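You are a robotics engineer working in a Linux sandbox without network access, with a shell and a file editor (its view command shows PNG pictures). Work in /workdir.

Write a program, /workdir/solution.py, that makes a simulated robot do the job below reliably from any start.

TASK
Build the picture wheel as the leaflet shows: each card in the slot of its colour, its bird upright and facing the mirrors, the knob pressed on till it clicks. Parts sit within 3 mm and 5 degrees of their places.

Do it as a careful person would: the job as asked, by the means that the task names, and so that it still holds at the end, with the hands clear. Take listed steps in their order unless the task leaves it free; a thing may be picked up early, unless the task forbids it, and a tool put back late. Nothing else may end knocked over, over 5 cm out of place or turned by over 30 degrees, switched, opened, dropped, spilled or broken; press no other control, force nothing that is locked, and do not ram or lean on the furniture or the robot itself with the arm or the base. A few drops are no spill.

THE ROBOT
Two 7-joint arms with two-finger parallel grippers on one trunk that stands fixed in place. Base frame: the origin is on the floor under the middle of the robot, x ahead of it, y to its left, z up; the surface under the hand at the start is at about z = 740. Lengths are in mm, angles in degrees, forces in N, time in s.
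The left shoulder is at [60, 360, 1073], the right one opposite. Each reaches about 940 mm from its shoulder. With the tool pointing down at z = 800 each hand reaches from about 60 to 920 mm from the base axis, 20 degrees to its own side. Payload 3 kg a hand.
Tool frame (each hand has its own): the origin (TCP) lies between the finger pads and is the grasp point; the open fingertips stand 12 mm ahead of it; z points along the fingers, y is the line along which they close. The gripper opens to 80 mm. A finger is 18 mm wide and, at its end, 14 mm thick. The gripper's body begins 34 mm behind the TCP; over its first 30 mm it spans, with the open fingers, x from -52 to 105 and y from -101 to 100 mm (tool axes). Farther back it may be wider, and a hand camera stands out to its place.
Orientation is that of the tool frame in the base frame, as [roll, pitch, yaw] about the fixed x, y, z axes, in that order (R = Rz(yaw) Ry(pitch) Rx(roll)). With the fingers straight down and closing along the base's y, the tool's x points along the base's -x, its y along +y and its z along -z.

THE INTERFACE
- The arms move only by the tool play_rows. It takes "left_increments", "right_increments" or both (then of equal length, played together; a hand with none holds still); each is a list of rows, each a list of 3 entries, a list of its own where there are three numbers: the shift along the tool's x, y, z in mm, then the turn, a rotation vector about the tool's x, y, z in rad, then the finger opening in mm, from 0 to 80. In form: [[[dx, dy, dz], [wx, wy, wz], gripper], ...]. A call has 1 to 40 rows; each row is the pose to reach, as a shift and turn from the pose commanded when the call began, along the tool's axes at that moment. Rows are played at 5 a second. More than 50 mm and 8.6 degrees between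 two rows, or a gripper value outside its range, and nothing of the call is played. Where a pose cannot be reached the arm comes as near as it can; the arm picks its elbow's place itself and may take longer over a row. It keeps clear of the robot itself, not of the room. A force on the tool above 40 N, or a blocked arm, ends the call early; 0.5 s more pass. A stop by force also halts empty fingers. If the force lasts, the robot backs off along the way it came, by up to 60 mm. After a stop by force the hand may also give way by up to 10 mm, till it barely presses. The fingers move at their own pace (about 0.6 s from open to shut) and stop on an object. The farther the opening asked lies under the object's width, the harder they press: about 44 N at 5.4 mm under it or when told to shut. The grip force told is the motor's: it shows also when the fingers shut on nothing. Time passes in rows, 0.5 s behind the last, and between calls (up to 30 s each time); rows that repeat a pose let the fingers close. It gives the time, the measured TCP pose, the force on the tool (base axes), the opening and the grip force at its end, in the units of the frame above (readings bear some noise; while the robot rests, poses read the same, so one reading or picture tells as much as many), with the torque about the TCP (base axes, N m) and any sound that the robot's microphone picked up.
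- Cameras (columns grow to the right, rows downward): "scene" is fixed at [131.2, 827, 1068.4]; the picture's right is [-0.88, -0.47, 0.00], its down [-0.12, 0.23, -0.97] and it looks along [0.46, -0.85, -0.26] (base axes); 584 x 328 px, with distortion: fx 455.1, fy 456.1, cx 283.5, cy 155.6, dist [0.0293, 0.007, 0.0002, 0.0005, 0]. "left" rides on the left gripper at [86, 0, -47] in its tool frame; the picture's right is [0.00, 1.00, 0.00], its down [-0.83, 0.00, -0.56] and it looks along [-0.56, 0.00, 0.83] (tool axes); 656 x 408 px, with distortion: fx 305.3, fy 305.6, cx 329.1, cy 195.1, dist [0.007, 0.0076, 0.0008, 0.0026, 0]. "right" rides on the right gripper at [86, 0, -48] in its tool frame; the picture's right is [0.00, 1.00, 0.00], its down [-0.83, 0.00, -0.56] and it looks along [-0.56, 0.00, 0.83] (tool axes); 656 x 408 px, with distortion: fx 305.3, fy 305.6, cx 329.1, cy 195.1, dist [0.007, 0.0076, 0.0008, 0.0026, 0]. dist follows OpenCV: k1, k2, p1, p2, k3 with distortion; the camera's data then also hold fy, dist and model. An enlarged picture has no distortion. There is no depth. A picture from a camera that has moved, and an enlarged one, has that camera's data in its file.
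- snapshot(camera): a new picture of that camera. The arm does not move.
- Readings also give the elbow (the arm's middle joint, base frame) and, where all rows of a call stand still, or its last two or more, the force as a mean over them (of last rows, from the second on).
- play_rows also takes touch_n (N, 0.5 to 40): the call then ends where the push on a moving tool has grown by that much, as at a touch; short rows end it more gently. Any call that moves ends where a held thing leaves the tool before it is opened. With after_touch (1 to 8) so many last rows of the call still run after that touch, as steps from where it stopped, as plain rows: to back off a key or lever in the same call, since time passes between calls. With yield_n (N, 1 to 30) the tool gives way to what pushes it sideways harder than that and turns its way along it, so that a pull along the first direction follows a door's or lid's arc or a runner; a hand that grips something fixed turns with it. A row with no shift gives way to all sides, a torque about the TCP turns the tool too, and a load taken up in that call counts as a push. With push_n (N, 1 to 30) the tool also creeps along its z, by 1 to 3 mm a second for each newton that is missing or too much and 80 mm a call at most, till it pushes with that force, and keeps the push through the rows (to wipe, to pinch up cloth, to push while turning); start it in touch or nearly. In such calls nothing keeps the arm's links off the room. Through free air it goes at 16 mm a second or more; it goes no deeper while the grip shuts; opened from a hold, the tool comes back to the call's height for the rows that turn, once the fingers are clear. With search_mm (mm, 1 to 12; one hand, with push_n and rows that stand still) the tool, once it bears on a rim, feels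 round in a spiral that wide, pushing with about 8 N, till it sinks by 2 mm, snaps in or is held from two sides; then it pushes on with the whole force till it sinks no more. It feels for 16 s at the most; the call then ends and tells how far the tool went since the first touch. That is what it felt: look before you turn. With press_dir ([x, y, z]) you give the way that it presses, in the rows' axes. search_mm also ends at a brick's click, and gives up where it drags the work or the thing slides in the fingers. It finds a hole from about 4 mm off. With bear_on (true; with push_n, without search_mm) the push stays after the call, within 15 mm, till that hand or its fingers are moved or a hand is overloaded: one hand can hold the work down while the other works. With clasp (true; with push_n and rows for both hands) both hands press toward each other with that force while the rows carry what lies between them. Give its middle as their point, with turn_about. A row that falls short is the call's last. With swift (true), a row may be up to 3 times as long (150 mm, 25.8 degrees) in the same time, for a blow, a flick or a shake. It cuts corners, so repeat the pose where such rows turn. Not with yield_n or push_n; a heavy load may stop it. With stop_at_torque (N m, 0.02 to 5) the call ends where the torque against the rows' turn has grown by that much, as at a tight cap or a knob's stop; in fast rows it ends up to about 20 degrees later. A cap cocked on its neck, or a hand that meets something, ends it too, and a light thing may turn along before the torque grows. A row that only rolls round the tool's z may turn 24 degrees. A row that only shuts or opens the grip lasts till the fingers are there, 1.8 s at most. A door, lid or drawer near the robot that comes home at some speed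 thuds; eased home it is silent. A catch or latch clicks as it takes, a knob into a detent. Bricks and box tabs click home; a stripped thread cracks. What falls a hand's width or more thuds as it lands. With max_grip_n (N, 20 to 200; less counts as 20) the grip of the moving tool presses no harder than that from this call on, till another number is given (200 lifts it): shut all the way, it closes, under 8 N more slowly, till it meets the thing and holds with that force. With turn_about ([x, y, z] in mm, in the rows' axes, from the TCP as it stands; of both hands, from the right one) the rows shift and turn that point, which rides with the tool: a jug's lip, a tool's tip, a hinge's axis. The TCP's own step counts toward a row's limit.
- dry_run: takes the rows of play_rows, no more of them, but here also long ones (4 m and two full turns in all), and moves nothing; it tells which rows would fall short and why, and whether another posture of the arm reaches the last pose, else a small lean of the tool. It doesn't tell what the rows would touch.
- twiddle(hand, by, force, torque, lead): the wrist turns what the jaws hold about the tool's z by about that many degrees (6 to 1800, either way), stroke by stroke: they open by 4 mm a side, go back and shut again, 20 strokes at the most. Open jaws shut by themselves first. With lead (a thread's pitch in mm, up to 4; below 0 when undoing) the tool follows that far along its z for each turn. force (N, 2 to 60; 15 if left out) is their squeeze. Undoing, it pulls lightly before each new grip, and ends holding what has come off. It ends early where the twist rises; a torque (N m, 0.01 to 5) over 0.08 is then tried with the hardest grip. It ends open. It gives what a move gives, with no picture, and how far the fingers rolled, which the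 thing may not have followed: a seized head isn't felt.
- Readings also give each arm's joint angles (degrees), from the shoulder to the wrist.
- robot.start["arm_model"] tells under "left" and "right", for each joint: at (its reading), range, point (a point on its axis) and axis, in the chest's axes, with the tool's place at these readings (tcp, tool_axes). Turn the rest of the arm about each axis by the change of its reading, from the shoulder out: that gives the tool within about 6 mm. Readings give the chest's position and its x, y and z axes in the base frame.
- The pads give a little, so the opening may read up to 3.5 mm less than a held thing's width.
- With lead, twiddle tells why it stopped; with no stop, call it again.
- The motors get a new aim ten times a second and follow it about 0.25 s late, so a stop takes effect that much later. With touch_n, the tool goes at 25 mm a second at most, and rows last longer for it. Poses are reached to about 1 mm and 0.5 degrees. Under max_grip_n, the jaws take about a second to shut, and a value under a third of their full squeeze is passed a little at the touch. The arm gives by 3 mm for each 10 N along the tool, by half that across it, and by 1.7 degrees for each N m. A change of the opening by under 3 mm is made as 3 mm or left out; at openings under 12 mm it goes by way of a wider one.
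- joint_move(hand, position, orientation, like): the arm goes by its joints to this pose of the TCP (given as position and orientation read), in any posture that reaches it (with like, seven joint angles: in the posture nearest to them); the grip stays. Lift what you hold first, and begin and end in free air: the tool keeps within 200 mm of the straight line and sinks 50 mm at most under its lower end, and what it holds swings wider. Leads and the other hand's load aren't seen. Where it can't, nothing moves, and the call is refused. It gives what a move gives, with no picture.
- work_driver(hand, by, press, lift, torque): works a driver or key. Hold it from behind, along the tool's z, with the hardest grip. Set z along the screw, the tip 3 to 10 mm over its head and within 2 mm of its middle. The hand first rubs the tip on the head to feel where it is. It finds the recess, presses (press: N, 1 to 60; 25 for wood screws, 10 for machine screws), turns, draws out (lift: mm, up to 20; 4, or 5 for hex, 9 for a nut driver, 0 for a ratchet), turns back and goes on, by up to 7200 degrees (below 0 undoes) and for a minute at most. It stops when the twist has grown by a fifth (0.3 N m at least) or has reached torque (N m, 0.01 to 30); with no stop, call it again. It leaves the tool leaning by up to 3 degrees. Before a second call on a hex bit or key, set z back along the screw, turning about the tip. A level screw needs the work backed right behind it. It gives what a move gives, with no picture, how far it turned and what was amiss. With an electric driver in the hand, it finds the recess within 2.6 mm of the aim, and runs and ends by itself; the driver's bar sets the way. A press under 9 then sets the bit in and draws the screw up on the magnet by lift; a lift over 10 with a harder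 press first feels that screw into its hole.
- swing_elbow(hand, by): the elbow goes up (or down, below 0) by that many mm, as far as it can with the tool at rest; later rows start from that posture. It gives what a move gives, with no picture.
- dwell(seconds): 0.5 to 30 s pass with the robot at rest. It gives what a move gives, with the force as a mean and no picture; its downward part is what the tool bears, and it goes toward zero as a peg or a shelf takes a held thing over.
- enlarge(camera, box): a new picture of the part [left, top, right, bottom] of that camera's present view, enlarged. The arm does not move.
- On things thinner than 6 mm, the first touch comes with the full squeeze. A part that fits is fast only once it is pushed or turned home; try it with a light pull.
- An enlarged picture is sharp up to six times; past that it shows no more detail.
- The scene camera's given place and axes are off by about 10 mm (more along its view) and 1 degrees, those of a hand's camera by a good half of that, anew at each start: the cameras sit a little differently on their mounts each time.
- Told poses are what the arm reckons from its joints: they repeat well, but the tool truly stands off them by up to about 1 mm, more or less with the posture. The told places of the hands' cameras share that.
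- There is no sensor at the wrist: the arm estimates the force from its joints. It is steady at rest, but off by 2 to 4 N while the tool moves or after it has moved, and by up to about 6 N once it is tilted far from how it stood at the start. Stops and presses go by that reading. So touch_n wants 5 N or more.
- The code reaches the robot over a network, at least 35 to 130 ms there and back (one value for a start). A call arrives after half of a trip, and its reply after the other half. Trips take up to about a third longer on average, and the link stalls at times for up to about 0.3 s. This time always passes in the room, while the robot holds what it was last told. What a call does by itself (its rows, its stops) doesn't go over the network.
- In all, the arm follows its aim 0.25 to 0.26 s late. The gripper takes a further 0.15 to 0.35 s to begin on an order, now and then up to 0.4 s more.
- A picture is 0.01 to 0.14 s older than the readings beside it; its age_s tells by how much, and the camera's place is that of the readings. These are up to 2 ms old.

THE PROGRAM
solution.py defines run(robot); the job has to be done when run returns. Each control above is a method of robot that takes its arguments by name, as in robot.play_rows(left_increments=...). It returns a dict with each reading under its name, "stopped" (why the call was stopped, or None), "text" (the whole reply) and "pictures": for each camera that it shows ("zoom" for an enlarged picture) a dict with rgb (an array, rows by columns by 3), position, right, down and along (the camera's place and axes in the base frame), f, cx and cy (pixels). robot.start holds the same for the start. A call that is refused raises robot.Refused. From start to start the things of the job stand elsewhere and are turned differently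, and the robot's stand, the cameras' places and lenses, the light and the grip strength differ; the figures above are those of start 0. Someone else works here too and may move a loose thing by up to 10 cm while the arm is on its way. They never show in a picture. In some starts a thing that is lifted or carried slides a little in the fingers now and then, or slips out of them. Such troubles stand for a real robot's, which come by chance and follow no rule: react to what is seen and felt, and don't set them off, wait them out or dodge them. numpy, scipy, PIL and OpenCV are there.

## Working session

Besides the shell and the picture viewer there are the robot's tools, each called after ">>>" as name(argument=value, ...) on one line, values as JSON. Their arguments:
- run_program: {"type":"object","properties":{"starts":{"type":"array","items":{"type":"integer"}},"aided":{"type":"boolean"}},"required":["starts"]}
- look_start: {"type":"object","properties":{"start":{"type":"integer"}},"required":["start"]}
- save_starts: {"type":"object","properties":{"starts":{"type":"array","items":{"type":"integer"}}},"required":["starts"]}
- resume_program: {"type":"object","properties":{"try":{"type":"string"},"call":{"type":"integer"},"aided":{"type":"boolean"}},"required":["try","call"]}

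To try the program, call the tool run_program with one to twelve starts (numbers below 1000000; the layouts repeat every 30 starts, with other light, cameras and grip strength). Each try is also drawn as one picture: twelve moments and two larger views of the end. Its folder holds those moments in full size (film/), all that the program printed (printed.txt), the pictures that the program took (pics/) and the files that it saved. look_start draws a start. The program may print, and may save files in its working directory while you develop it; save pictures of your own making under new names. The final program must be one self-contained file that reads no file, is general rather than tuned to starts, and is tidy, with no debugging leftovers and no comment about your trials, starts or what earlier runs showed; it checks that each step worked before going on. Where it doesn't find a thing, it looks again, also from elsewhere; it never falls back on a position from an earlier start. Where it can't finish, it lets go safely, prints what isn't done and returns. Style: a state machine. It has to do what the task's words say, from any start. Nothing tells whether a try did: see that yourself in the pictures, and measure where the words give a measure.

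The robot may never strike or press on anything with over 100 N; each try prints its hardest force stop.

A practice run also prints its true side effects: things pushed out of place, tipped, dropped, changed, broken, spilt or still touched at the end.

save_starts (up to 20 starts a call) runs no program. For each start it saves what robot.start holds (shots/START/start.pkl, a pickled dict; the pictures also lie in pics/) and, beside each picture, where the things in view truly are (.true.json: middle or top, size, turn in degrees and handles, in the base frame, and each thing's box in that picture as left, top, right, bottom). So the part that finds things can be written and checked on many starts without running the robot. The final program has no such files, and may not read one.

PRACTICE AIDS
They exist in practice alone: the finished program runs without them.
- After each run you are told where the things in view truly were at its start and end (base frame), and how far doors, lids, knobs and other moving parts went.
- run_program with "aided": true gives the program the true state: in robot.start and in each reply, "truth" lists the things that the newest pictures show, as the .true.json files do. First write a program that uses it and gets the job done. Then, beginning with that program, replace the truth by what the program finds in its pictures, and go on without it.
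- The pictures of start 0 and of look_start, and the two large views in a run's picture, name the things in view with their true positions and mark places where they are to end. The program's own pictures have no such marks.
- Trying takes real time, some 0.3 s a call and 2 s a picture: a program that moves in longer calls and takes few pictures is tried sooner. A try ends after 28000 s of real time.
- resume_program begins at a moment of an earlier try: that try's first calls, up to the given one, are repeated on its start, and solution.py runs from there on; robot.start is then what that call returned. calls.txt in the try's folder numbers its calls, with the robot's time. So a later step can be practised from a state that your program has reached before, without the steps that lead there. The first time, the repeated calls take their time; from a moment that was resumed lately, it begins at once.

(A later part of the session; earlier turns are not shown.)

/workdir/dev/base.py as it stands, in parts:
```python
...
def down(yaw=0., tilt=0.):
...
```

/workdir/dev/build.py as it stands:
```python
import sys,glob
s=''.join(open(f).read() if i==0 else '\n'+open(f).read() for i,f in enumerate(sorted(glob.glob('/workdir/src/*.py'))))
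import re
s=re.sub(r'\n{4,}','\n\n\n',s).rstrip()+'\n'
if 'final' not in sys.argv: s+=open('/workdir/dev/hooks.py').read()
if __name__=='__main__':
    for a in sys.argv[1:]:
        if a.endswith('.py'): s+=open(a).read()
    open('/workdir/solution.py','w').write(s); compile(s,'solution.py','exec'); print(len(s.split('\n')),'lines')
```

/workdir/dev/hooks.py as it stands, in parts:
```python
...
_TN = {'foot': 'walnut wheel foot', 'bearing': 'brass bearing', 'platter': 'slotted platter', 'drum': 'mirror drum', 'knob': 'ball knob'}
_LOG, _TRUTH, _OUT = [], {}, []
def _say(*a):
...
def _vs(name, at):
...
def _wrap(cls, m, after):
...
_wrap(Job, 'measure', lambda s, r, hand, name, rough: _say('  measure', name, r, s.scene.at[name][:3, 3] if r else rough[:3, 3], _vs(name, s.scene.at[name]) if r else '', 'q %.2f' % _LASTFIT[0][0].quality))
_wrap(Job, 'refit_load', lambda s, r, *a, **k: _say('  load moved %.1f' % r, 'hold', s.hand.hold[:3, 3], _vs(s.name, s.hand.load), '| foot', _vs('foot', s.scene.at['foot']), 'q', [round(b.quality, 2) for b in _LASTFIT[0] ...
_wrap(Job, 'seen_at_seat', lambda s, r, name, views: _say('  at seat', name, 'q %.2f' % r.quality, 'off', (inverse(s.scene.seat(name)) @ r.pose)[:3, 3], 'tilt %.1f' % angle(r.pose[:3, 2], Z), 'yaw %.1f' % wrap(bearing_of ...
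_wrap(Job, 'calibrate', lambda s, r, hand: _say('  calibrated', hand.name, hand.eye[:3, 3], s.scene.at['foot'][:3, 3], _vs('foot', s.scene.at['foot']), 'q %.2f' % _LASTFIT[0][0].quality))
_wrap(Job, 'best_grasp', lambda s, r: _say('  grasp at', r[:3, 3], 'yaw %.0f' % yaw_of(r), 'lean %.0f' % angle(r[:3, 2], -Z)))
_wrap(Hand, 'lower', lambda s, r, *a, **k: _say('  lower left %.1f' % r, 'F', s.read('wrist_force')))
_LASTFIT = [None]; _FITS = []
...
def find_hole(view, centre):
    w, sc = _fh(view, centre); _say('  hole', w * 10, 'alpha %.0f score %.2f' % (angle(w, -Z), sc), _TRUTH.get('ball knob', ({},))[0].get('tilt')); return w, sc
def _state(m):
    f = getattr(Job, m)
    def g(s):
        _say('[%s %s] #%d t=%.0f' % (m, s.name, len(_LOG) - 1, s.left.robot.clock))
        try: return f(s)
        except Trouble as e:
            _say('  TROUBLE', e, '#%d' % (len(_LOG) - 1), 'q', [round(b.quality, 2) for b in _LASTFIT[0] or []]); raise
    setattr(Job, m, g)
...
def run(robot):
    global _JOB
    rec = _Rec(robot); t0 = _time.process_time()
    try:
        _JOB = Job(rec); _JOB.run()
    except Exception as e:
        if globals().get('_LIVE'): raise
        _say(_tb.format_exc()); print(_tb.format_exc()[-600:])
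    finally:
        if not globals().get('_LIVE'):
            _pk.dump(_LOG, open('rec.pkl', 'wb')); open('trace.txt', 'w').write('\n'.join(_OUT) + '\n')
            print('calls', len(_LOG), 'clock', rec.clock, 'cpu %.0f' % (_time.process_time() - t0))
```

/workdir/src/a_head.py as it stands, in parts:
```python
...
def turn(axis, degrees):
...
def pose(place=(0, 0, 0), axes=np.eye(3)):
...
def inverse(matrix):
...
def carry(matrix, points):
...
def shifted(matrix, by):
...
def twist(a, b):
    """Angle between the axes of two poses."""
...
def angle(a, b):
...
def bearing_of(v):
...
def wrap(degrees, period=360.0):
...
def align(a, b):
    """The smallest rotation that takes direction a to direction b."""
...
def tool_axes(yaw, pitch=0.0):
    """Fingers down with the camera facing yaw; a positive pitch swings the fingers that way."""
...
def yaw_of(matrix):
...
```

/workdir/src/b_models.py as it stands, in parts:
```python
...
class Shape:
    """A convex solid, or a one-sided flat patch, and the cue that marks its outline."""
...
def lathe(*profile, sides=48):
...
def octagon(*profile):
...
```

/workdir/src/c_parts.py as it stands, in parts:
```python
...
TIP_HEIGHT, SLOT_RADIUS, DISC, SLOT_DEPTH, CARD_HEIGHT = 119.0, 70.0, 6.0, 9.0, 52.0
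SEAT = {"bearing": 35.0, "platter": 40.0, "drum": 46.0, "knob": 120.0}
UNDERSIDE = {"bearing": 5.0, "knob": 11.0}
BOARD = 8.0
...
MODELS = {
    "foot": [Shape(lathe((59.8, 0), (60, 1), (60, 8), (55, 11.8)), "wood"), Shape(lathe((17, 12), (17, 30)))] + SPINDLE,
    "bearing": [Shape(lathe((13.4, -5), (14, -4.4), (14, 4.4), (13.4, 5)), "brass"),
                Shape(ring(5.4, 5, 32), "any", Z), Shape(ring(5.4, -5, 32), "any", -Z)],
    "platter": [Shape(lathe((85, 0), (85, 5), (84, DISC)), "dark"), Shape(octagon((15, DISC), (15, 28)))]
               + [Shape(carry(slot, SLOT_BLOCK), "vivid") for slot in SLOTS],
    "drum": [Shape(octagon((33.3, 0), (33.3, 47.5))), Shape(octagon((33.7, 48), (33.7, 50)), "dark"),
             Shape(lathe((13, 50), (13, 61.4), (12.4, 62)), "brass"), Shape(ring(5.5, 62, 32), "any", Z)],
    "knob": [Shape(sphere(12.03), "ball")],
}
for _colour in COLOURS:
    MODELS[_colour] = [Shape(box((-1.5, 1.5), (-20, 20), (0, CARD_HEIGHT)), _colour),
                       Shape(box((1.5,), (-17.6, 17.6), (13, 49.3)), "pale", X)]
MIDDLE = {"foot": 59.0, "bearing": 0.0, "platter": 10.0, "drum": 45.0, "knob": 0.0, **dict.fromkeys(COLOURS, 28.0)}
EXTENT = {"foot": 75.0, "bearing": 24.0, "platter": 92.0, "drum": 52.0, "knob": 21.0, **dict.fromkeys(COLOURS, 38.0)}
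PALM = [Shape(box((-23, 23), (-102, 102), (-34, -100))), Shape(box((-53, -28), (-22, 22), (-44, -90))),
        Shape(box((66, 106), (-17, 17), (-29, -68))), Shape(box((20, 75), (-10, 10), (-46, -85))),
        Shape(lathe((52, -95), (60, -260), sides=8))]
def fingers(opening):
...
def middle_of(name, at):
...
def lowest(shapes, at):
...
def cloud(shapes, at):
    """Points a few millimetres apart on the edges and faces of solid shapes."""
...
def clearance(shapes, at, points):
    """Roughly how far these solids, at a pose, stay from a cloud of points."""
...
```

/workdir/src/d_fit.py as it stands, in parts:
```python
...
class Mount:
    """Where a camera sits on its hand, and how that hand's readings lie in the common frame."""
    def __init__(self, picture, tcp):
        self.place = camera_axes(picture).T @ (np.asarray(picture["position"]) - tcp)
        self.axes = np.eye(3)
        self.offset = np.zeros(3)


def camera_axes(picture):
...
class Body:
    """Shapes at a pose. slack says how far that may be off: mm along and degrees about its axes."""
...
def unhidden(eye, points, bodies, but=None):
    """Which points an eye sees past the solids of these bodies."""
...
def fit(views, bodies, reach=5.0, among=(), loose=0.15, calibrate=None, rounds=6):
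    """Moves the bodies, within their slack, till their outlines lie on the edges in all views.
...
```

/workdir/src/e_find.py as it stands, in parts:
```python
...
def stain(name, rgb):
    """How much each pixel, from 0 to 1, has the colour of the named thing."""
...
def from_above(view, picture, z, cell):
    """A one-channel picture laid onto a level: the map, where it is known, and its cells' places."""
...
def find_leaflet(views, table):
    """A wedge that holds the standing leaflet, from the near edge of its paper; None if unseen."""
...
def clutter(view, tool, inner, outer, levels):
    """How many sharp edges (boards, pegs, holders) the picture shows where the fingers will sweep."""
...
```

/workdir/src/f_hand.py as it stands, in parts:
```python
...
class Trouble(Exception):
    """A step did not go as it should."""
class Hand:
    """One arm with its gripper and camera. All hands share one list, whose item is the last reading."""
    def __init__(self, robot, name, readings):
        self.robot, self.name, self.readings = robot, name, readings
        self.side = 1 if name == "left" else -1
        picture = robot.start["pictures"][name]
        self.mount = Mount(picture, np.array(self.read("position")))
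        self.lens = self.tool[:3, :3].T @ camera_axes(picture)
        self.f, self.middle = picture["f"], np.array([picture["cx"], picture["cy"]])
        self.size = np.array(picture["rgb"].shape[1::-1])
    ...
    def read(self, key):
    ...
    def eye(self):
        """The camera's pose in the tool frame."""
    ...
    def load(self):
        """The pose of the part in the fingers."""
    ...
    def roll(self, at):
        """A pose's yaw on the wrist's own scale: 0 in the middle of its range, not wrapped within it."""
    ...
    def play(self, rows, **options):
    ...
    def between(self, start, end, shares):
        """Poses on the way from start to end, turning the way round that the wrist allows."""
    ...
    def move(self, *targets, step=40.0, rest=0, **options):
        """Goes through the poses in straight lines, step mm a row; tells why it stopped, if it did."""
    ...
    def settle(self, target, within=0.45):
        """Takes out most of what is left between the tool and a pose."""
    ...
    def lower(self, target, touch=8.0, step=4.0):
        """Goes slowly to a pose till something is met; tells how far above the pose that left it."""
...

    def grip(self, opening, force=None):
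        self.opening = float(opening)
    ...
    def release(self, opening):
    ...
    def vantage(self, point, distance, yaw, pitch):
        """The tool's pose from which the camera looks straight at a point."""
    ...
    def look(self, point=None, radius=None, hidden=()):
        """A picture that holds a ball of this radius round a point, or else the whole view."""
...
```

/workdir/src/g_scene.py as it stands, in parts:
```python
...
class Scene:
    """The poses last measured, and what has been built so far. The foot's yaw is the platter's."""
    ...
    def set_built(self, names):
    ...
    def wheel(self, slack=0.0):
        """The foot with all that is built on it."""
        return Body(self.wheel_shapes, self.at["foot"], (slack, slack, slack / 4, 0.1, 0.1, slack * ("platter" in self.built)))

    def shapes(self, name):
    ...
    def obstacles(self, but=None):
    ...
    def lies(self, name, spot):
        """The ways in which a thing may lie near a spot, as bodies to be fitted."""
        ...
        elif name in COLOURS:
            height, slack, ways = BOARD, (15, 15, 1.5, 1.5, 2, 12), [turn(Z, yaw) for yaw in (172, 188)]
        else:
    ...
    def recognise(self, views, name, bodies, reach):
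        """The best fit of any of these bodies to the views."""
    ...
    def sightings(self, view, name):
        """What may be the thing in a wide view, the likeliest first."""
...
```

View /workdir/tmp/a.png

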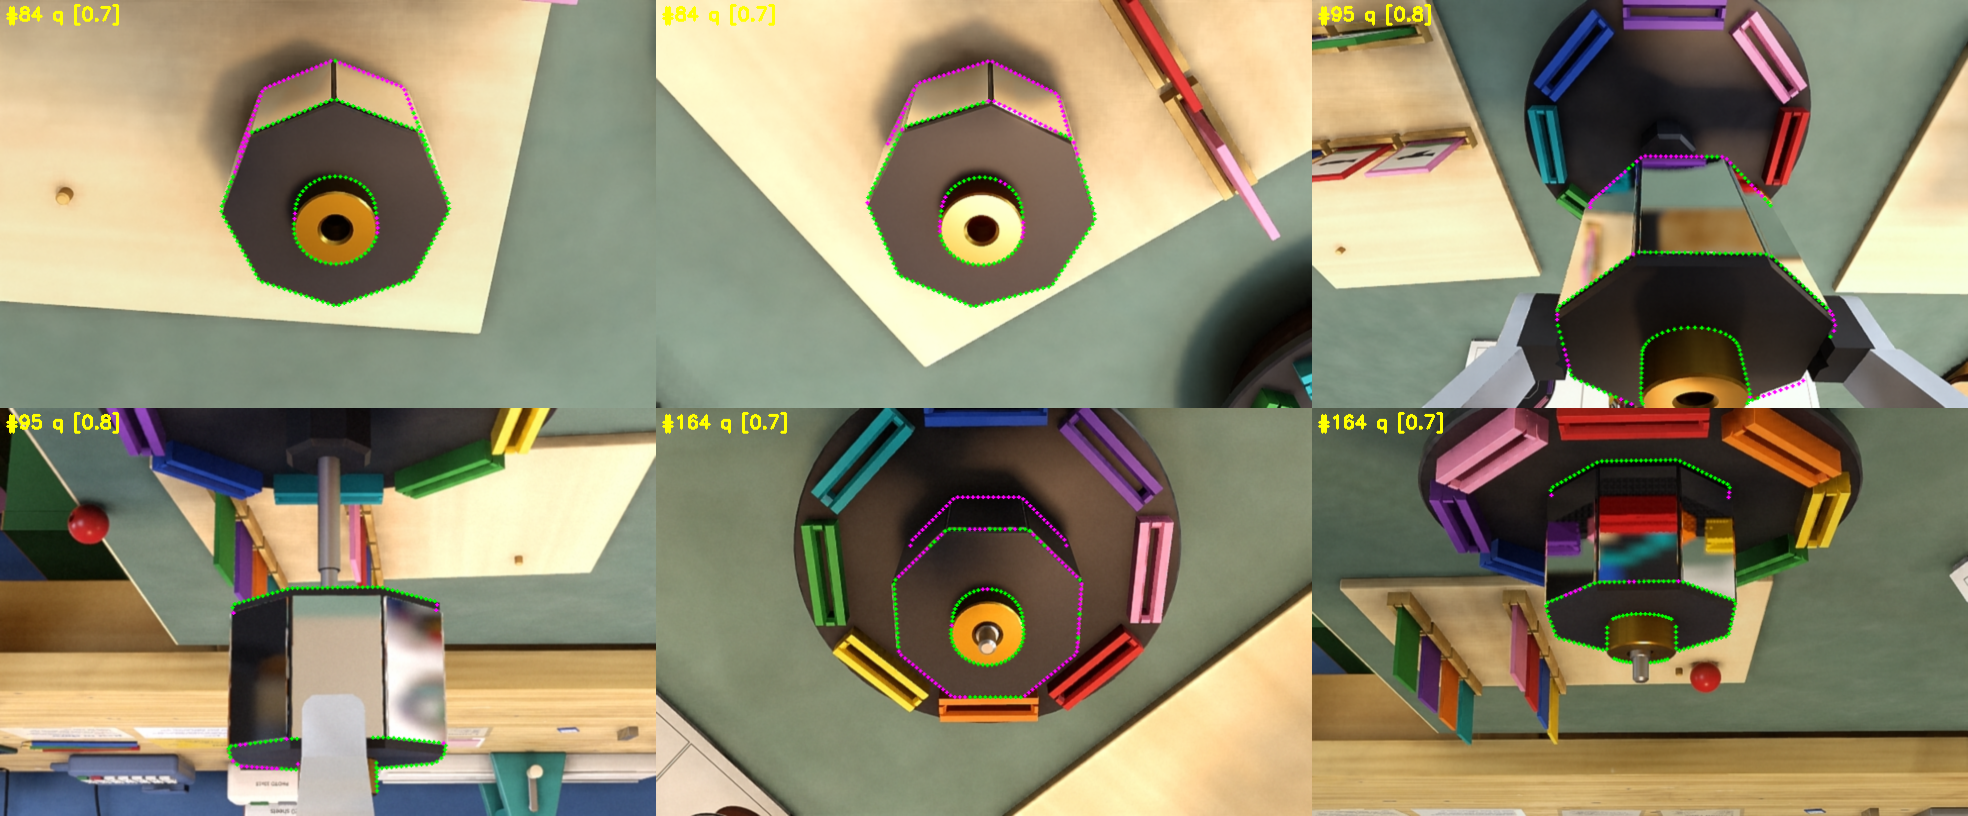

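```bash
cd /workdir; python - <<'E'
p='src/c_parts.py'; s=open(p).read()
a=s.index('    "drum": [Shape(octagon((33.3'); b=s.index('    "knob": [Shape(sphere')
s=s[:a]+'''    "drum": [Shape(octagon((33.3, 2.5), (33.3, 46.5))), Shape(octagon((34.0, 47), (33.3, 50.5)), "dark"),
             Shape(lathe((12.9, 50.5), (12.9, 61.3), (12.2, 62)), "brass"), Shape(octagon((33.3, 0.2), (33.3, 2.3)), "any")],
'''+s[b:]
s=s.replace('box((-1.5, 1.5), (-20, 20), (0, CARD_HEIGHT))','box((-1.5, 1.5), (-19.9, 19.9), (0.05, CARD_HEIGHT - 0.05))').replace('box((1.5,), (-17.6, 17.6), (13, 49.3))','box((1.6,), (-17.15, 17.15), (12.9, 49.05))')
open(p,'w').write(s)

p='src/f_hand.py'; s=open(p).read()
s=s.replace('''        self.mount = Mount(picture, np.array(self.read("position")))
''','''        self.mount = Mount(picture, np.array(self.read("position")))
''')
s=s.replace('''    def grip(self, opening, force=None):''','''    def feel_in(self, force):
        """Feels round for the hole that the load bears on, and pushes it down till it sinks no more."""
        still = [[0.0] * 3, [0.0] * 3, self.opening]
        self.play([still] * 2, push_n=force, search_mm=3, press_dir=(self.tool[:3, :3].T @ -Z).tolist())

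    def grip(self, opening, force=None):''')
open(p,'w').write(s)

p='src/d_fit.py'; s=open(p).read()
s=s.replace('''        self.place = camera_axes(picture).T @ (np.asarray(picture["position"]) - tcp)
        self.axes = np.eye(3)
        self.offset = np.zeros(3)
''','''        self.told = camera_axes(picture).T @ (np.asarray(picture["position"]) - tcp)
        self.reset()

    def reset(self):
        self.place, self.axes, self.offset = self.told, np.eye(3), np.zeros(3)
''')
open(p,'w').write(s)

p='src/g_scene.py'; s=open(p).read()
s=s.replace('''        return Body(self.wheel_shapes, self.at["foot"], (slack, slack, slack / 4, 0.1, 0.1, slack * ("platter" in self.built)))
''','''        at = pose((*self.at["foot"][:2, 3], self.table), turn(Z, bearing_of(self.at["foot"][:3, 0])))
        return Body(self.wheel_shapes, at, (slack, slack, slack / 3, 0.15, 0.15, 2 * slack * ("platter" in self.built)))
''')
s=s.replace('height, slack, ways = BOARD, (15, 15, 1.5, 1.5, 2, 12)','height, slack, ways = BOARD, (15, 15, 0.7, 1, 2, 12)')
s+='''
    def seated_fit(self, views, name):
        """The part as the views show it, in its place on the wheel or caught a little above it."""
        built = self.built
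        self.set_built([each for each in built if each != name])
        wheel = fit(views, [self.wheel(1.5)], 4, self.bodies(but="foot") + [Body(MODELS[name], self.seat(name))], loose=0.6)
        if wheel.quality > GOOD:
            self.at["foot"] = wheel.pose
        seat = self.seat(name)
        if name in COLOURS:
            home = [Body(MODELS[name], seat @ pose(axes=turn(Y, lean)), (0.4, 0.8, 0.5, 1, 2, 1)) for lean in (0, -5, 5)]
            high = [Body(MODELS[name], shifted(seat, Z * up), (1.5, 2, 2, 4, 3, 3)) for up in (4, 9)]
        else:
            turns = [turn(Z, yaw) for yaw in {"platter": (0, 15, 30), "drum": (0, 15, 30)}.get(name, (0,))]
            tilt, spin = (0, 0) if name == "knob" else (1.5, 6)
            home = [Body(MODELS[name], seat @ pose(axes=each), (0.7, 0.7, 2, tilt, tilt, spin)) for each in turns]
            high = [Body(MODELS[name], seat @ pose(Z * up, each), (1.5, 1.5, 5, 2 * tilt, 2 * tilt, spin))
                    for up in {"knob": (5, 10), "drum": (11, 22, 50)}.get(name, (15, 30, 45, 60, 75)) for each in turns]
        part = self.recognise(views, name, home, 3)
        if part.quality < 0.7:
            other = self.recognise(views, name, high, 6)
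            part = other if other.quality > part.quality + 0.08 else part
        self.set_built(built)
        return part

    def is_seated(self, name, part):
        off = carry(inverse(self.seat(name)), part.place)
        upright = name == "knob" or angle(part.pose[:3, 2], Z) < (8 if name in COLOURS else 4)
        return part.quality > GOOD and upright and np.hypot(*off[:2]) < 2.5 and off[2] < (1.2 if name == "knob" else 2.2)
'''
open(p,'w').write(s)
E
cat > src/h_job.py <<'E'

# ---------------------------------------------------------------- the job

ORDER = ("bearing", "platter", "drum") + COLOURS + ("knob",)
# For each part: the grasp point's height in its frame, its width there, the opening and the force.
GRASPS = {"bearing": (8.5, 28, 42, 30), "platter": (25, 30, 46, 50), "drum": (46, 67, 80, 40), "knob": (7.0, 24, 38, 60),
          **dict.fromkeys(COLOURS, (50, 3, 16, 30))}
LOOKOUTS = ((640, 240), (520, 0), (450, 400), (760, 420), (760, 60), (400, 180))
KNOB_PITCHES = (-15, 0, 12, 25, 38)
HEADROOM, WRIST, APPROACH = 133.0, 135.0, 35.0
FIRST_SLOT = 67.5
MOST_TRIES = 8


class Job:
    """The state machine. Each state is a method that returns the next one, or None at the end."""

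    def __init__(self, robot):
        readings = [robot.start]
        self.left, self.right = Hand(robot, "left", readings), Hand(robot, "right", readings)
        self.scene = Scene()
        self.name, self.hand, self.other = "foot", self.right, self.left
        self.tries = dict.fromkeys(("foot",) + ORDER, 0)
        self.calibrated = self.hole_seen = self.wheel_lost = self.on_wheel = False
        self.reviewed = set()
        self.views = []

    def run(self, state=None):
        state = state or self.survey
        while state is not None:
            try:
                state = state()
            except Trouble as trouble:
                print(f"{self.name}: {trouble}")
                self.tries[self.name] += 1
                state = self.recover if self.tries[self.name] < MOST_TRIES else self.give_up
                if self.tries[self.name] > MOST_TRIES + 1:
                    state = self.report

    # ------------------------------------------------------------ getting about

    def partner(self, hand):
        return self.left if hand is self.right else self.right

    def room(self, hand, poses, partner=True):
        """How far the hand, at these poses, stays from the leaflet and the other hand."""
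        tall = [self.partner(hand).body()] * partner + [self.scene.leaflet] * (self.scene.leaflet is not None)
        points = np.vstack([cloud(body.shapes, body.pose) for body in tall] + [np.zeros((1, 3))])
        shapes = hand.shapes()
        return min(clearance(shapes, at, points) for at in poses)

    def raised(self, hand, at):
        return shifted(at, Z * max(0.0, self.scene.table + HEADROOM - lowest(hand.shapes(), at)))

    def travel(self, hand, target):
        """Up, over all that stands on the table, and down again; the other hand makes way."""
        if gap(hand.tool, target) < 12 and twist(hand.tool, target) < 8:
            return hand.reach(target)
        start, end, partner = self.raised(hand, hand.tool), self.raised(hand, target), self.partner(hand)
        if hand.side * (end[1, 3] - partner.tool[1, 3]) < 120 or self.room(hand, [end]) < min(25, self.room(hand, [end], False)):
            self.park(partner)
        path = [start, end]
        for detour in (0, 60, 120, 200):
            via = self.raised(hand, shifted(hand.between(start, end, [0.5])[0], detour * np.array([-1, 0.3 * hand.side, 0.3])))
            path = [start, via, end]
            on_way = hand.between(start, via, (0.35, 0.7, 1)) + hand.between(via, end, (0.3, 0.65))
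            if self.room(hand, on_way) > min(20, self.room(hand, [start, end]) - 2):
                break
        return hand.reach(*path, target)

    def park(self, hand):
        self.travel(hand, pose((400, 480 * hand.side, self.scene.table + 330), tool_axes(0)))

    def vantages(self, hand, point, yaws, distance=240, pitch=-3, thing=None):
        """Poses that look at a point from these yaws (mirrored for the left hand), past what hides the thing."""
        poses = [self.raised(hand, hand.vantage(point, distance, -hand.side * yaw, pitch)) for yaw in yaws]
        poses = [at for at in poses if self.room(hand, [at]) > 30] or [at for at in poses if self.room(hand, [at], False) > 15]
        if not poses:
            raise Trouble("there is no room to look")
        bodies = self.scene.bodies(but=thing) if thing else []
        return [at for at in poses if unhidden((at @ hand.eye)[:3, 3], point[None], bodies)[0]] or poses

    def look_from(self, hand, at, point, radius):
        self.travel(hand, at)
        return hand.look(point, radius, [self.partner(hand).body()])

    def watch(self, point, radius, yaw=90):
        """A side view of the wheel by the free hand."""
        post = self.other.vantage(carry(self.scene.at["foot"], Z * TIP_HEIGHT), 330, -yaw * self.other.side, 40)
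        if gap(self.other.tool, post) > 20:
            self.travel(self.other, post)
        return self.other.look(point, radius, [self.hand.body()])

    # ------------------------------------------------------------ finding things

    def measure(self, hand, name, rough):
        """Looks at a thing from two sides and notes its pose; tells whether it is there."""
        point = middle_of(name, rough)
        yaws = (-5, 55, 120, -45, 180) if name in COLOURS else (0, 75, 130, -45, 180)
        extent = EXTENT["platter" if name == "foot" and "platter" in self.scene.built else name]
        poses = self.vantages(hand, point, yaws, 240 + 40 * (extent > 60), thing=name)
        self.views = [self.look_from(hand, at, point, extent + 14) for at in poses[:2]]
        bodies = self.scene.lies(name, rough[:3, 3])
        bodies.append(Body(bodies[0].shapes, rough, bodies[0].slack))
        body = self.scene.recognise(self.views, name, bodies, 12)
        if body.quality > GOOD:
            self.scene.at[name] = body.pose
        return body.quality > GOOD

    def overlook(self, hand, point):
        return self.look_from(hand, self.vantages(hand, point, (0, 40, 90), 440, -12)[0], None, None)

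    def find(self, hand, name):
        """Measures a thing where it was seen last, or else looks all over the table for it."""
        last = self.scene.at.get(name)
        if last is not None and self.measure(hand, name, last):
            return
        points = [np.array([x, y * hand.side, self.scene.table]) for x, y in LOOKOUTS]
        for point in ([] if last is None else [last[:3, 3] * (1, 1, 0) + Z * self.scene.table]) + points:
            for body in self.scene.sightings(self.overlook(hand, point), name)[:2]:
                if self.measure(hand, name, body.pose):
                    return
        raise Trouble(f"the {name} is nowhere to be seen")

    def note_cards(self, view):
        """Notes the cards that a wide view shows, so that the hand keeps clear of them."""
        for colour in COLOURS:
            if colour not in self.scene.built:
                seen = self.scene.sightings(view, colour)
                if seen and seen[0].quality > GOOD:
                    self.scene.at[colour] = seen[0].pose

    # ------------------------------------------------------------ states: getting to know the table

    def survey(self):
        scene = self.scene
        overviews = {}
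        for hand in (self.left, self.right):
            hand.mount.reset()
            overviews[hand] = self.overlook(hand, np.array([640, 240 * hand.side, scene.table]))
        scene.leaflet = find_leaflet(overviews.values(), scene.table)
        scene.at.pop("foot", None)
        seen = [body for view in overviews.values() for body in scene.sightings(view, "foot")]
        if seen:
            scene.at["foot"] = max(seen, key=lambda body: body.quality).pose
        self.calibrate(self.right)
        reference = scene.at["foot"]
        self.calibrate(self.left)
        if gap(reference, scene.at["foot"]) > 5:
            raise Trouble("the two hands do not see the foot in the same place")
        self.left.mount.offset = reference[:3, 3] - scene.at["foot"][:3, 3]
        scene.at["foot"], scene.table = reference, reference[2, 3]
        scene.leaflet = find_leaflet(overviews.values(), scene.table)
        for hand, name in ((self.left, "platter"), (self.left, "bearing"), (self.right, "drum"), (self.right, "knob")):
            for body in scene.sightings(overviews[hand], name)[:1]:
                scene.at[name] = body.pose
        self.note_cards(overviews[self.right])
        self.calibrated = True
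        return self.next_step

    def calibrate(self, hand):
        """Finds how the camera sits on the hand, from views of the foot from all round."""
        self.park(self.partner(hand))
        if "foot" not in self.scene.at:
            self.find(hand, "foot")
        point = middle_of("foot", self.scene.at["foot"])
        views = []
        for yaw, pitch, distance in ((-45, 0, 270), (0, -15, 270), (50, 20, 280), (90, 40, 330), (135, -5, 260), (190, -20, 270)):
            at = self.raised(hand, hand.vantage(point, distance, -hand.side * yaw, pitch))
            if self.room(hand, [at]) > 25:
                views.append(self.look_from(hand, at, point, EXTENT["foot"] + 15))
        foot = Body(MODELS["foot"], self.scene.at["foot"], (15, 15, 6, 0.1, 0.1, 0))
        for reach in (30, 4, 1.5):
            fit(views, [foot], reach, self.scene.bodies(but="foot"), loose=0.3, calibrate=hand.mount)
        if foot.quality < 0.75 or len(views) < 4:
            raise Trouble(f"the {hand.name} camera could not be calibrated")
        self.scene.at["foot"] = foot.pose

    def next_step(self):
        scene = self.scene
        undone = [name for name in ORDER if name not in scene.built]
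        stage = undone[0] if undone else "end"
        if stage in ("knob", "end") and stage not in self.reviewed:
            self.reviewed.add(stage)
            return self.review
        if not undone:
            return self.finish
        self.name = stage
        self.hand, self.other = (self.left, self.right) if stage in ("bearing", "platter") else (self.right, self.left)
        if self.other.side * (self.other.tool[1, 3] - scene.at["foot"][1, 3]) < 200:
            self.park(self.other)
        if self.on_wheel:
            return self.check
        if stage in COLOURS and abs(wrap(bearing_of(-scene.seat(stage)[:3, 0]))) > 100:
            return self.turn_wheel
        return self.locate

    # ------------------------------------------------------------ states: taking a part

    def locate(self):
        scene, name = self.scene, self.name
        if name == "drum":
            cards = [scene.at[colour][:3, 3] for colour in COLOURS if colour in scene.at]
            if 0 < len(cards) < len(COLOURS):
                point = np.median(cards, axis=0)
                self.note_cards(self.look_from(self.hand, self.vantages(self.hand, point, (0, 30), 340)[0], point, 150))
        self.find(self.hand, name)
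        if name == "knob":
            self.seek_hole()
        return self.grasp

    def note_hole(self, view, centre):
        """Turns the knob's pose to where a view shows its hole, if it does."""
        way, plainness = find_hole(view, centre)
        if plainness > 0.4:
            self.scene.at["knob"], self.hole_seen = pose(centre, align(-Z, way)), True
        return plainness > 0.4

    def seek_hole(self):
        centre = self.scene.at["knob"][:3, 3]
        if any(self.note_hole(view, centre) for view in self.views) or self.hole_seen:
            return
        for at in self.vantages(self.hand, centre, (190, 110, 30, -50), 260, 18, "knob"):
            view = self.look_from(self.hand, at, centre, EXTENT["knob"])
            ball = fit([view], [Body(MODELS["knob"], pose(centre), (1, 1, 1, 0, 0, 0))], 3)
            if self.note_hole(view, ball.place):
                return

    def grasps(self):
        """Poses of the tool on the part, each with how poorly it serves the step that follows."""
        name, hand, at = self.name, self.hand, self.scene.at[self.name]
        height = GRASPS[name][0]
        if name == "knob":
            for yaw in range(-50, 215, 10):
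                for pitch in KNOB_PITCHES:
                    axes = tool_axes(yaw, pitch)
                    if self.hole_seen:
                        cost = min(angle(tool_axes(0, down) @ axes.T @ at[:3, 2], Z) for down in KNOB_PITCHES) / 6
                        cost += angle(-axes[:, 2], at[:3, 2]) / 5 if angle(at[:3, 2], Z) < 40 else 0
                    else:
                        cost = abs(pitch) / 5 + abs(wrap(yaw - 90 * self.tries[name], 180)) / 20
                    yield pose(at[:3, 3], axes) @ pose(-Z * height), cost
            return
        for yaw in (-90, 90) if name in COLOURS else range(0, 360, 5 if name == "bearing" else 45):
            grasp = pose(Z * height, tool_axes(yaw))
            seat = self.scene.seat(name) if name != "platter" else pose(axes=turn(Z, FIRST_SLOT))
            awkward = name in COLOURS + ("platter",) and abs(hand.roll(seat @ grasp)) > 120
            yield at @ grasp, 30.0 * awkward

    def best_grasp(self):
        name, hand, scene = self.name, self.hand, self.scene
        _, width, opening, _ = GRASPS[name]
        shapes, points = fingers(opening) + PALM, scene.obstacles(but=name)
        nadir = None
        if name in ("bearing", "knob"):
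            centre = scene.at[name][:3, 3]
            nadir = self.look_from(hand, self.vantages(hand, centre, (75, 120, 10), 240, -30)[0], centre, 45)
        best, least = None, np.inf
        for tool, cost in self.grasps():
            cost += abs(hand.roll(tool)) / 100 + 2 * max(0, abs(hand.roll(tool)) - WRIST)
            cost += 10 * max(0, scene.table + 1.0 - lowest(shapes[:4], tool))
            cost += 2 * max(0, scene.table + 19 - lowest(PALM, tool))
            if cost < least and nadir is not None:
                cost += 150 * clutter(nadir, tool, width / 2 + 3, opening / 2 + 16, (scene.table + BOARD, scene.table + 16))
            if cost < least:
                cost += 3 * max(0, 8 - min(clearance(shapes, tool @ pose(-Z * up), points) for up in (0, APPROACH)))
            if cost < least:
                best, least = tool, cost
        return best

    def grasp(self):
        name, hand, scene = self.name, self.hand, self.scene
        _, width, opening, force = GRASPS[name]
        if name == "bearing" and scene.at[name][2, 2] < 0:
            scene.at[name] = scene.at[name] @ pose(axes=turn(X, 180))
        hold = inverse(self.best_grasp()) @ scene.at[name]
        hand.opening = float(opening)
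        self.travel(hand, scene.at[name] @ inverse(hold) @ pose(-Z * APPROACH))
        view = hand.look(middle_of(name, scene.at[name]), EXTENT[name] + 6)
        slack = (2, 0.2, 0.2, 0.2, 0.5, 0.5) if name in COLOURS else (2, 2, 0.5) + (0.5 * (name != "knob"),) * 3
        part = fit([view], [Body(scene.shapes(name), scene.at[name], slack)], 4, scene.bodies(but=name))
        if part.quality < 0.8 * GOOD or gap(part.pose, scene.at[name]) > 3:
            raise Trouble(f"the {name} is not where it was")
        tool = part.pose @ inverse(hold)
        hand.settle(tool @ pose(-Z * (APPROACH - 10)), within=0.7)
        if hand.lower(tool) > 2.5:
            raise Trouble(f"the fingers met something on their way to the {name}")
        hand.grip(0, force)
        if not max(1.0, width - 5) < hand.width < width + 2.5:
            raise Trouble(f"the fingers did not close on the {name}")
        hand.part, hand.hold, hand.hold_width = name, hold, hand.width
        del scene.at[name]
        hand.move(shifted(hand.tool, Z * 25), step=8)
        return self.inspect_knob if name == "knob" else self.aim

    # ------------------------------------------------------------ states: a part in the hand

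    def refit_load(self, views, wheel=None):
        """Measures how the part lies in the fingers, and the wheel with it; tells how far either moved."""
        name, hand, scene = self.name, self.hand, self.scene
        slack = (0.7, 4, 4, 8, 0.7, 0.7) if name in COLOURS else (4, 4, 4, 0, 0, 0) if name == "knob" else (3, 3, 4, 3, 3, 1.5)
        part = Body(MODELS[name], hand.load, slack)
        among = scene.bodies(but="foot") if wheel is not None else scene.bodies()
        for reach in (6, 1.5):
            fit(views, [part] + [wheel] * (wheel is not None), reach, among, loose=[0.1] + [1.0] * (len(views) - 1), rounds=5)
        if part.quality < GOOD:
            raise Trouble(f"the {name} does not lie in the fingers as it should")
        moved = gap(part.pose, hand.load)
        hand.hold = inverse(hand.tool) @ part.pose
        if wheel is not None:
            self.wheel_lost = wheel.quality < GOOD
            if self.wheel_lost:
                raise Trouble("the wheel is not where it was")
            moved = max(moved, gap(wheel.pose, scene.at["foot"]))
            scene.at["foot"] = wheel.pose
        return moved

    def tilt_to_mount(self):
        """How far the tool has to lean to bring the knob's hole straight down."""
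        return angle(self.hand.hold[:3, 2], -Z)

    def inspect_knob(self):
        hand = self.hand
        if self.hole_seen and self.tilt_to_mount() > 45:
            return self.set_down
        self.hole_seen = False
        show = carry(self.scene.at["foot"], Z * 215) - Y * 40
        for pitch in (65, 0):
            self.travel(hand, pose(show, tool_axes(90, pitch)))
            views = [hand.look(hand.load[:3, 3], EXTENT["knob"] + 4), self.watch(hand.load[:3, 3], EXTENT["knob"] + 4)]
            self.refit_load(views)
            if any(self.note_hole(view, hand.load[:3, 3]) for view in views[::-1]):
                hand.hold = inverse(hand.tool) @ self.scene.at.pop("knob")
                return self.aim if self.tilt_to_mount() < 25 else self.set_down
        self.tries["knob"] += 1
        return self.set_down

    def free_spot(self, radius):
        """A place on the bare table with nothing round it."""
        hand, scene = self.hand, self.scene
        point = scene.at["foot"][:3, 3] + Y * hand.side * 230
        view = self.overlook(hand, point)
        bare, _, places = from_above(view, stain("table", view.rgb), scene.table, 3.0)
        space = 3.0 * cv2.distanceTransform((cv2.blur(bare, (3, 3)) > 0.7).astype(np.uint8), cv2.DIST_L2, 5)
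        score = np.minimum(space, radius) - 0.03 * np.linalg.norm(places - point, axis=-1)
        score -= np.maximum(0, 200 - hand.side * (places[..., 1] - scene.at["foot"][1, 3])) + np.maximum(0, np.abs(places[..., 0] - 540) - 170)
        return places[np.unravel_index(np.argmax(score), score.shape)]

    def set_down(self):
        """Puts the part on the bare table, the knob with its hole as far down as the hand can turn it."""
        name, hand, scene = self.name, self.hand, self.scene
        spot = self.free_spot(EXTENT[name] + 50)
        if name == "knob":
            axes = [tool_axes(90, pitch) for pitch in KNOB_PITCHES]
            axes = min(axes, key=lambda each: angle(each @ hand.hold[:3, 2], Z)) if self.hole_seen else axes[1]
        else:
            axes = align(hand.load[:3, 2], Z) @ hand.tool[:3, :3]
        tool = pose(spot - axes @ hand.hold[:3, 3], axes)
        tool = shifted(tool, Z * (scene.table - lowest(hand.shapes(), tool)))
        self.travel(hand, shifted(tool, Z * 15))
        hand.lower(shifted(tool, -Z * 1.0), touch=6, step=2.5)
        scene.at[name] = hand.load
        self.let_go()
        return self.locate

    def let_go(self):
        hand = self.hand
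        hand.release(hand.width + 13)
        hand.move(hand.tool @ pose(-Z * APPROACH), step=12)

    # ------------------------------------------------------------ states: putting a part on

    def mounting_pose(self):
        """The tool's pose that has the part at its seat."""
        name, hand, seat = self.name, self.hand, self.scene.seat(self.name)
        if name in COLOURS:
            return seat @ inverse(hand.hold)
        if name == "platter":
            yaws = [(FIRST_SLOT + 45 * k, 15 * abs(k)) for k in range(-4, 4)]
        else:
            yaws = [(bearing_of(seat[:3, 0]) + yaw, 0) for yaw in range(0, 360, 45 if name == "drum" else 5)]
        tools = [(pose(seat[:3, 3], turn(Z, yaw)) @ inverse(hand.hold), cost) for yaw, cost in yaws]
        return min(tools, key=lambda each: each[1] + 0.05 * abs(wrap(yaw_of(each[0]))) + 9 * max(0, abs(hand.roll(each[0])) - WRIST))[0]

    def entry(self):
        """How far above its seat the part begins to go on."""
        return SLOT_DEPTH if self.name in COLOURS else TIP_HEIGHT + UNDERSIDE.get(self.name, 0) - SEAT[self.name]

    def aim(self):
        """Holds the part over its place, and measures both together with the two cameras."""
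        name, hand, scene = self.name, self.hand, self.scene
        for _ in range(3):
            self.travel(hand, self.raised(hand, shifted(self.mounting_pose(), Z * (self.entry() + 8))))
            middle = middle_of(name, hand.load)
            if name in COLOURS:
                point, radius = (middle + scene.seat(name)[:3, 3]) / 2 + Z * 10, 80
            else:
                point, radius = carry(scene.at["foot"], Z * (95 if name == "platter" else 120)), 100 if name == "platter" else 70
            views = [hand.look(middle if name == "platter" else point, radius if name in COLOURS else EXTENT[name] + 25), self.watch(point, radius)]
            if name == "platter":
                views.append(self.watch(point, radius, 140 if scene.at["foot"][0, 3] < 520 else 45))
            if self.refit_load(views, scene.wheel(1.2)) < 4:
                return self.insert
        raise Trouble(f"the {name} does not keep still over its place")

    def insert(self):
        name, hand, scene = self.name, self.hand, self.scene
        seated = self.mounting_pose()
        hover = shifted(seated, Z * (self.entry() + 3))
        floor = carry(scene.at["foot"], Z * (TIP_HEIGHT - 29))[2]
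        goal = shifted(seated, Z * (-0.7 if name in COLOURS else max(0.0, floor - seated[2, 3])))
        self.on_wheel = True
        if gap(hand.tool, hover) > 15 and hand.lower(shifted(hover, Z * 5), step=5) > 3:
            raise Trouble(f"something is in the way of the {name}")
        hand.settle(hover)
        allowed = 7.0 if name == "knob" else 3.5
        if hand.lower(goal, step=2 if name in COLOURS else 3) > allowed and (name not in COLOURS or self.tries[name] > 0):
            hand.feel_in(9)
        if hand.tool[2, 3] - goal[2, 3] > allowed:
            hand.move(shifted(hover, Z * 8), step=3)
            raise Trouble(f"the {name} did not go in")
        if name == "knob":
            hand.heard = ""
            hand.move(shifted(hand.tool, -Z * 20), step=1.5, touch_n=30)
            hand.move(shifted(hand.tool, Z * 1), step=3)
        self.let_go()
        return self.check

    def check(self):
        name, hand, scene = self.name, self.hand, self.scene
        point = middle_of(name, scene.seat(name))
        yaw = bearing_of(-scene.seat(name)[:3, 0]) if name in COLOURS else 0
        yaws = sorted((yaw + 45, yaw - 45, yaw + 135, yaw - 135), key=lambda each: abs(wrap(each - 70)) > 100) if name in COLOURS else (0, 50, 130)
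        radius = EXTENT[name] + (25 if name != "platter" else 8)
        views = [self.look_from(hand, self.vantages(hand, point, yaws, 240, 5)[0], point, radius), self.watch(point, radius)]
        scene.at.pop(name, None)
        part = scene.seated_fit(views, name)
        self.on_wheel = False
        if not scene.is_seated(name, part):
            if part.quality < GOOD:
                raise Trouble(f"the {name} is not on the wheel")
            print(f"{name}: it does not sit right")
            self.tries[name] += 1
            scene.at[name] = part.pose
            return self.grasp if self.tries[name] < MOST_TRIES else self.give_up
        if name == "platter":
            scene.at["foot"] = pose(scene.at["foot"][:3, 3], turn(Z, bearing_of(part.pose[:3, 0])))
        scene.set_built(scene.built + [name])
        return self.next_step

    # ------------------------------------------------------------ states: the wheel as a whole

    def twist_drum(self, by, back):
        """Takes the drum by its collar, turns it, and turns it back by a little."""
        hand = self.right
        collar = pose(carry(self.scene.at["foot"], Z * (SEAT["drum"] + 66)), tool_axes(80 - by / 2))
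        hand.opening = 40.0
        self.travel(hand, shifted(collar, Z * 25))
        hand.settle(shifted(collar, Z * 20), within=0.7)
        if hand.lower(collar) > 2.5:
            raise Trouble("the fingers met something on their way to the drum's collar")
        hand.grip(0, 20)
        start = hand.tool
        hand.move(*[pose(start[:3, 3], turn(Z, each) @ start[:3, :3]) for each in (by / 2, by, by - back)], rest=1)
        self.let_go()

    def turn_wheel(self):
        """Brings the next slot round to where the hand can serve it and the three after it."""
        scene = self.scene
        self.find(self.right, "foot")
        by = wrap(FIRST_SLOT - bearing_of(-scene.seat(self.name)[:3, 0]) - 10) + 10
        self.twist_drum(by + 4 * np.sign(by), 4 * np.sign(by))
        scene.at["foot"] = scene.at["foot"] @ pose(axes=turn(Z, by))
        self.find(self.right, "foot")
        return self.next_step

    def straighten(self, colour):
        """Sets a card that leans in its slot upright, by a pinch at its top."""
        hand = self.right
        tool = min((self.scene.seat(colour) @ pose(Z * 55, tool_axes(yaw)) for yaw in (90, -90)), key=lambda at: abs(hand.roll(at)))
        hand.opening = 22.0
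        self.travel(hand, shifted(tool, Z * 20))
        hand.settle(shifted(tool, Z * 14))
        if hand.lower(tool, step=3) > 2.5:
            raise Trouble(f"the fingers met something on their way to the {colour} card")
        hand.grip(0, 20)
        self.let_go()

    def review(self):
        """Looks over all that is built; what is amiss is put right or done again."""
        scene = self.scene
        point = carry(scene.at["foot"], Z * 75)
        views = [self.look_from(self.right, at, point, 95) for at in self.vantages(self.right, point, (170, 80, -10, 35, 125), 280, 0)[:3]]
        views.append(self.watch(point, 85))
        self.wheel_lost = fit(views, [scene.wheel(1.5)], 4, scene.bodies(but="foot"), loose=0.6).quality < GOOD
        if self.wheel_lost:
            self.reviewed.clear()
            raise Trouble("the wheel is not where it was")
        mends = []
        for name in [each for each in scene.built if each not in ("bearing", "platter")]:
            part = scene.seated_fit(views, name)
            skew = wrap(bearing_of(part.pose[:3, 0]) - bearing_of(scene.seat(name)[:3, 0]), 45)
            if not scene.is_seated(name, part):
                print(f"{name}: it is no longer in its place")
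                scene.set_built([each for each in scene.built if each != name])
                self.on_wheel = True
                self.tries[name] += 1
                self.reviewed.clear()
                return self.next_step if self.tries[name] < MOST_TRIES else self.give_up
            if name in COLOURS and angle(part.pose[:3, 2], Z) > 3:
                mends.append((name, self.straighten, (name,)))
            elif name == "drum" and abs(skew) > 2.2 and "knob" not in scene.built:
                mends.append((name, self.twist_drum, (-skew, 0)))
        mends = [mend for mend in mends if self.tries[mend[0]] < MOST_TRIES - 2]
        for name, mend, arguments in mends:
            self.tries[name] += 1
            mend(*arguments)
        return self.review if mends else self.next_step

    # ------------------------------------------------------------ states: when it goes wrong, and the end

    def recover(self):
        hand, scene = self.hand, self.scene
        if not self.calibrated:
            return self.survey
        if not hand.part and hand.opening == 0:
            if self.name not in scene.at and self.name not in scene.built:
                scene.at[self.name] = pose(hand.tool[:3, 3] * (1, 1, 0) + Z * (scene.table + BOARD))
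                self.on_wheel = np.linalg.norm((hand.tool - scene.at["foot"])[:2, 3]) < 110
            self.let_go()
        if self.wheel_lost:
            self.park(hand)
            self.find(self.other, "foot")
            self.wheel_lost = False
        if hand.part:
            return self.inspect_knob if hand.part == "knob" else self.aim
        return self.next_step

    def give_up(self):
        if self.hand.part:
            self.set_down()
        return self.finish

    def finish(self):
        for hand in (self.right, self.left):
            self.park(hand)
        return self.report

    def report(self):
        undone = [name for name in ORDER if name not in self.scene.built]
        print("Not done: " + ", ".join(undone) if undone else "The picture wheel is built.")


def run(robot):
    Job(robot).run()
E
python - <<'E'
p='/workdir/dev/hooks.py'; s=open(p).read()
s=s.replace("_wrap(Job, 'seen_at_seat', lambda s, r, name, views: _say('  at seat', name, 'q %.2f' % r.quality, 'off', (inverse(s.scene.seat(name)) @ r.pose)[:3, 3], 'tilt %.1f' % angle(r.pose[:3, 2], Z), 'yaw %.1f' % wrap(bearing_of(r.pose[:3, 0]) - bearing_of(s.scene.seat(name)[:3, 0]), 45), _vs(name, r.pose)))",
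"_wrap(Scene, 'seated_fit', lambda s, r, views, name: _say('  at seat', name, 'q %.2f' % r.quality, 'off', (inverse(s.seat(name)) @ r.pose)[:3, 3], 'lean %.1f' % angle(r.pose[:3, 2], Z), 'yaw %.1f' % wrap(bearing_of(r.pose[:3, 0]) - bearing_of(s.seat(name)[:3, 0]), 45), _vs(name, r.pose)))")
s=s.replace("""_wrap(Job, 'refit_load', lambda s, r, *a, **k: _say('  load moved %.1f' % r, 'hold', s.hand.hold[:3, 3], _vs(s.name, s.hand.load), '| foot', _vs('foot', s.scene.at['foot']), 'q', [round(b.quality, 2) for b in _LASTFIT[0]]))""",
"""def _rel(s):
    a, b = _TRUTH.get(_TN.get(s.name, s.name + ' bird card')), _TRUTH.get(_TN['foot'])
    if not a or not b: return ''
    mid = {'bearing': 0, 'platter': 14, 'drum': 31, 'knob': 0}.get(s.name, 26)
    return 'REL %s' % (carry(s.hand.load, Z * mid) - a[0]['centre'] - carry(s.scene.at['foot'], Z * 59.5) + b[0]['centre'])
_wrap(Job, 'refit_load', lambda s, r, *a, **k: _say('  load moved %.1f' % r, 'hold', s.hand.hold[:3, 3], 'lean %.1f' % angle(s.hand.hold[:3, 2], -Z), _rel(s), 'q', [round(float(b.quality), 2) for b in _LASTFIT[0]]))""")
s=s.replace("""        _say('[%s %s] #%d t=%.0f' % (m, s.name, len(_LOG) - 1, s.left.robot.clock))
""","""        _say('[%s %s] #%d t=%.0f' % (m, s.name, len(_LOG) - 1, s.left.robot.clock))
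        _SNAPS.append((len(_LOG) - 1, m, _snap(s)))
""")
s=s.replace("def _state(m):","""_SNAPS = []
import copy as _copy
def _snap(j):
    plain = lambda o, skip: {k: v for k, v in vars(o).items() if k not in skip}
    lf = j.scene.leaflet
    return _copy.deepcopy(dict(job=plain(j, ('left', 'right', 'hand', 'other', 'scene', 'views')), hand=j.hand.name, scene=plain(j.scene, ('leaflet', 'wheel_shapes')),
        leaflet=None if lf is None else (lf.shapes[0].points, lf.pose), hands={h.name: (plain(h, ('robot', 'readings', 'mount')), vars(h.mount)) for h in (j.left, j.right)}))
def _restore(robot, d):
    j = Job.__new__(Job); readings = [robot.start]
    if not globals().get('_RESUMED_READING') is None and 'left_position' not in robot.start: readings = [_RESUMED_READING]
    for n, (hv, mv) in d['hands'].items():
        h = Hand.__new__(Hand); vars(h).update(hv); h.robot, h.readings = robot, readings; h.mount = Mount.__new__(Mount); vars(h.mount).update(mv); setattr(j, n, h)
    j.scene = Scene(); vars(j.scene).update(d['scene']); j.scene.set_built(j.scene.built)
    if d['leaflet']: j.scene.leaflet = Body([Shape(d['leaflet'][0])], d['leaflet'][1])
    vars(j).update(globals().get('_DEFAULTS', {})); vars(j).update(d['job']); j.views = []; j.hand = getattr(j, d['hand']); j.other = j.partner(j.hand)
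    return j
def _state(m):""")
s=s.replace("        _JOB = Job(rec); _JOB.run()\n","""        if globals().get('_RESUME'):
            _JOB = _restore(rec, _RESUME[2]); _JOB.run(getattr(_JOB, _RESUME[1]))
        else:
            _JOB = Job(rec); _JOB.run()
""")
s=s.replace("_pk.dump(_LOG, open('rec.pkl', 'wb'));","_pk.dump(_LOG, open('rec.pkl', 'wb')); _pk.dump(_SNAPS, open('snaps.pkl', 'wb'));")
s=s.replace("""            _say('  TROUBLE', e, '#%d' % (len(_LOG) - 1), 'q', [round(b.quality, 2)""","""            _say('  TROUBLE', e, '#%d' % (len(_LOG) - 1), 'q', [round(float(b.quality), 2)""")
s=s.replace("_wrap(Hand, 'lower'","_wrap(Job, 'straighten', lambda s, r, c: _say('  straightened', c))\n_wrap(Job, 'twist_drum', lambda s, r, by, back: _say('  twisted drum %.1f' % by))\n_wrap(Hand, 'lower'")
open(p,'w').write(s)
open('/workdir/dev/build.py','w').write('''"""build.py [final] [resume RUN CALL [state]] [extra.py]"""
import sys,glob,re,pickle,base64
s=''.join(open(f).read() if i==0 else '\\n'+open(f).read() for i,f in enumerate(sorted(glob.glob('/workdir/src/*.py'))))
s=re.sub(r'\\n{4,}','\\n\\n\\n',s).rstrip()+'\\n'
if 'final' not in sys.argv: s+=open('/workdir/dev/hooks.py').read()
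def resume_text(run,call,state=None):
    snap=[x for x in pickle.load(open(f'/workdir/runs/{run}/snaps.pkl','rb')) if x[0]==call and state in (None,x[1])][-1]
    L=pickle.load(open(f'/workdir/runs/{run}/rec.pkl','rb'))
    last=[{k:v for k,v in e[2].items() if k.startswith(('left_','right_'))} for e in L[:call+1] if isinstance(e[2],dict) and 'left_position' in e[2]][-1]
    print('resume at',snap[:2])
    return '\\nimport base64\\n_RESUME, _RESUMED_READING = _pk.loads(base64.b64decode(%r))\\n'%base64.b64encode(pickle.dumps((snap,last)))
if __name__=='__main__':
    A=sys.argv[1:]
    if 'resume' in A:
        i=A.index('resume'); s+=resume_text(A[i+1],int(A[i+2]),A[i+3] if len(A)>i+3 and not A[i+3].endswith('.py') else None)
    for a in A:
        if a.endswith('.py'): s+=open(a).read()
    open('/workdir/solution.py','w').write(s); compile(s,'solution.py','exec'); print(len(s.split('\\n')),'lines')
''')
E
python dev/build.py; python dev/replay.py runs/010_start2 | head -20
```

```text
1566 lines
[survey foot] #0 t=0
  calibrated right [ 96.4  -1.8 -50.9] [453.7  74.6 738.3] ERR [-0.3  1.5 -1.2] tilt 0/0  q 0.95
  calibrated left [ 87.2   4.4 -53. ] [453.   73.2 738.8] ERR [-1.   0.1 -0.7] tilt 0/0  q 0.94
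[locate bearing] #31 t=52
diverged at 34 play_rows enlarge
```

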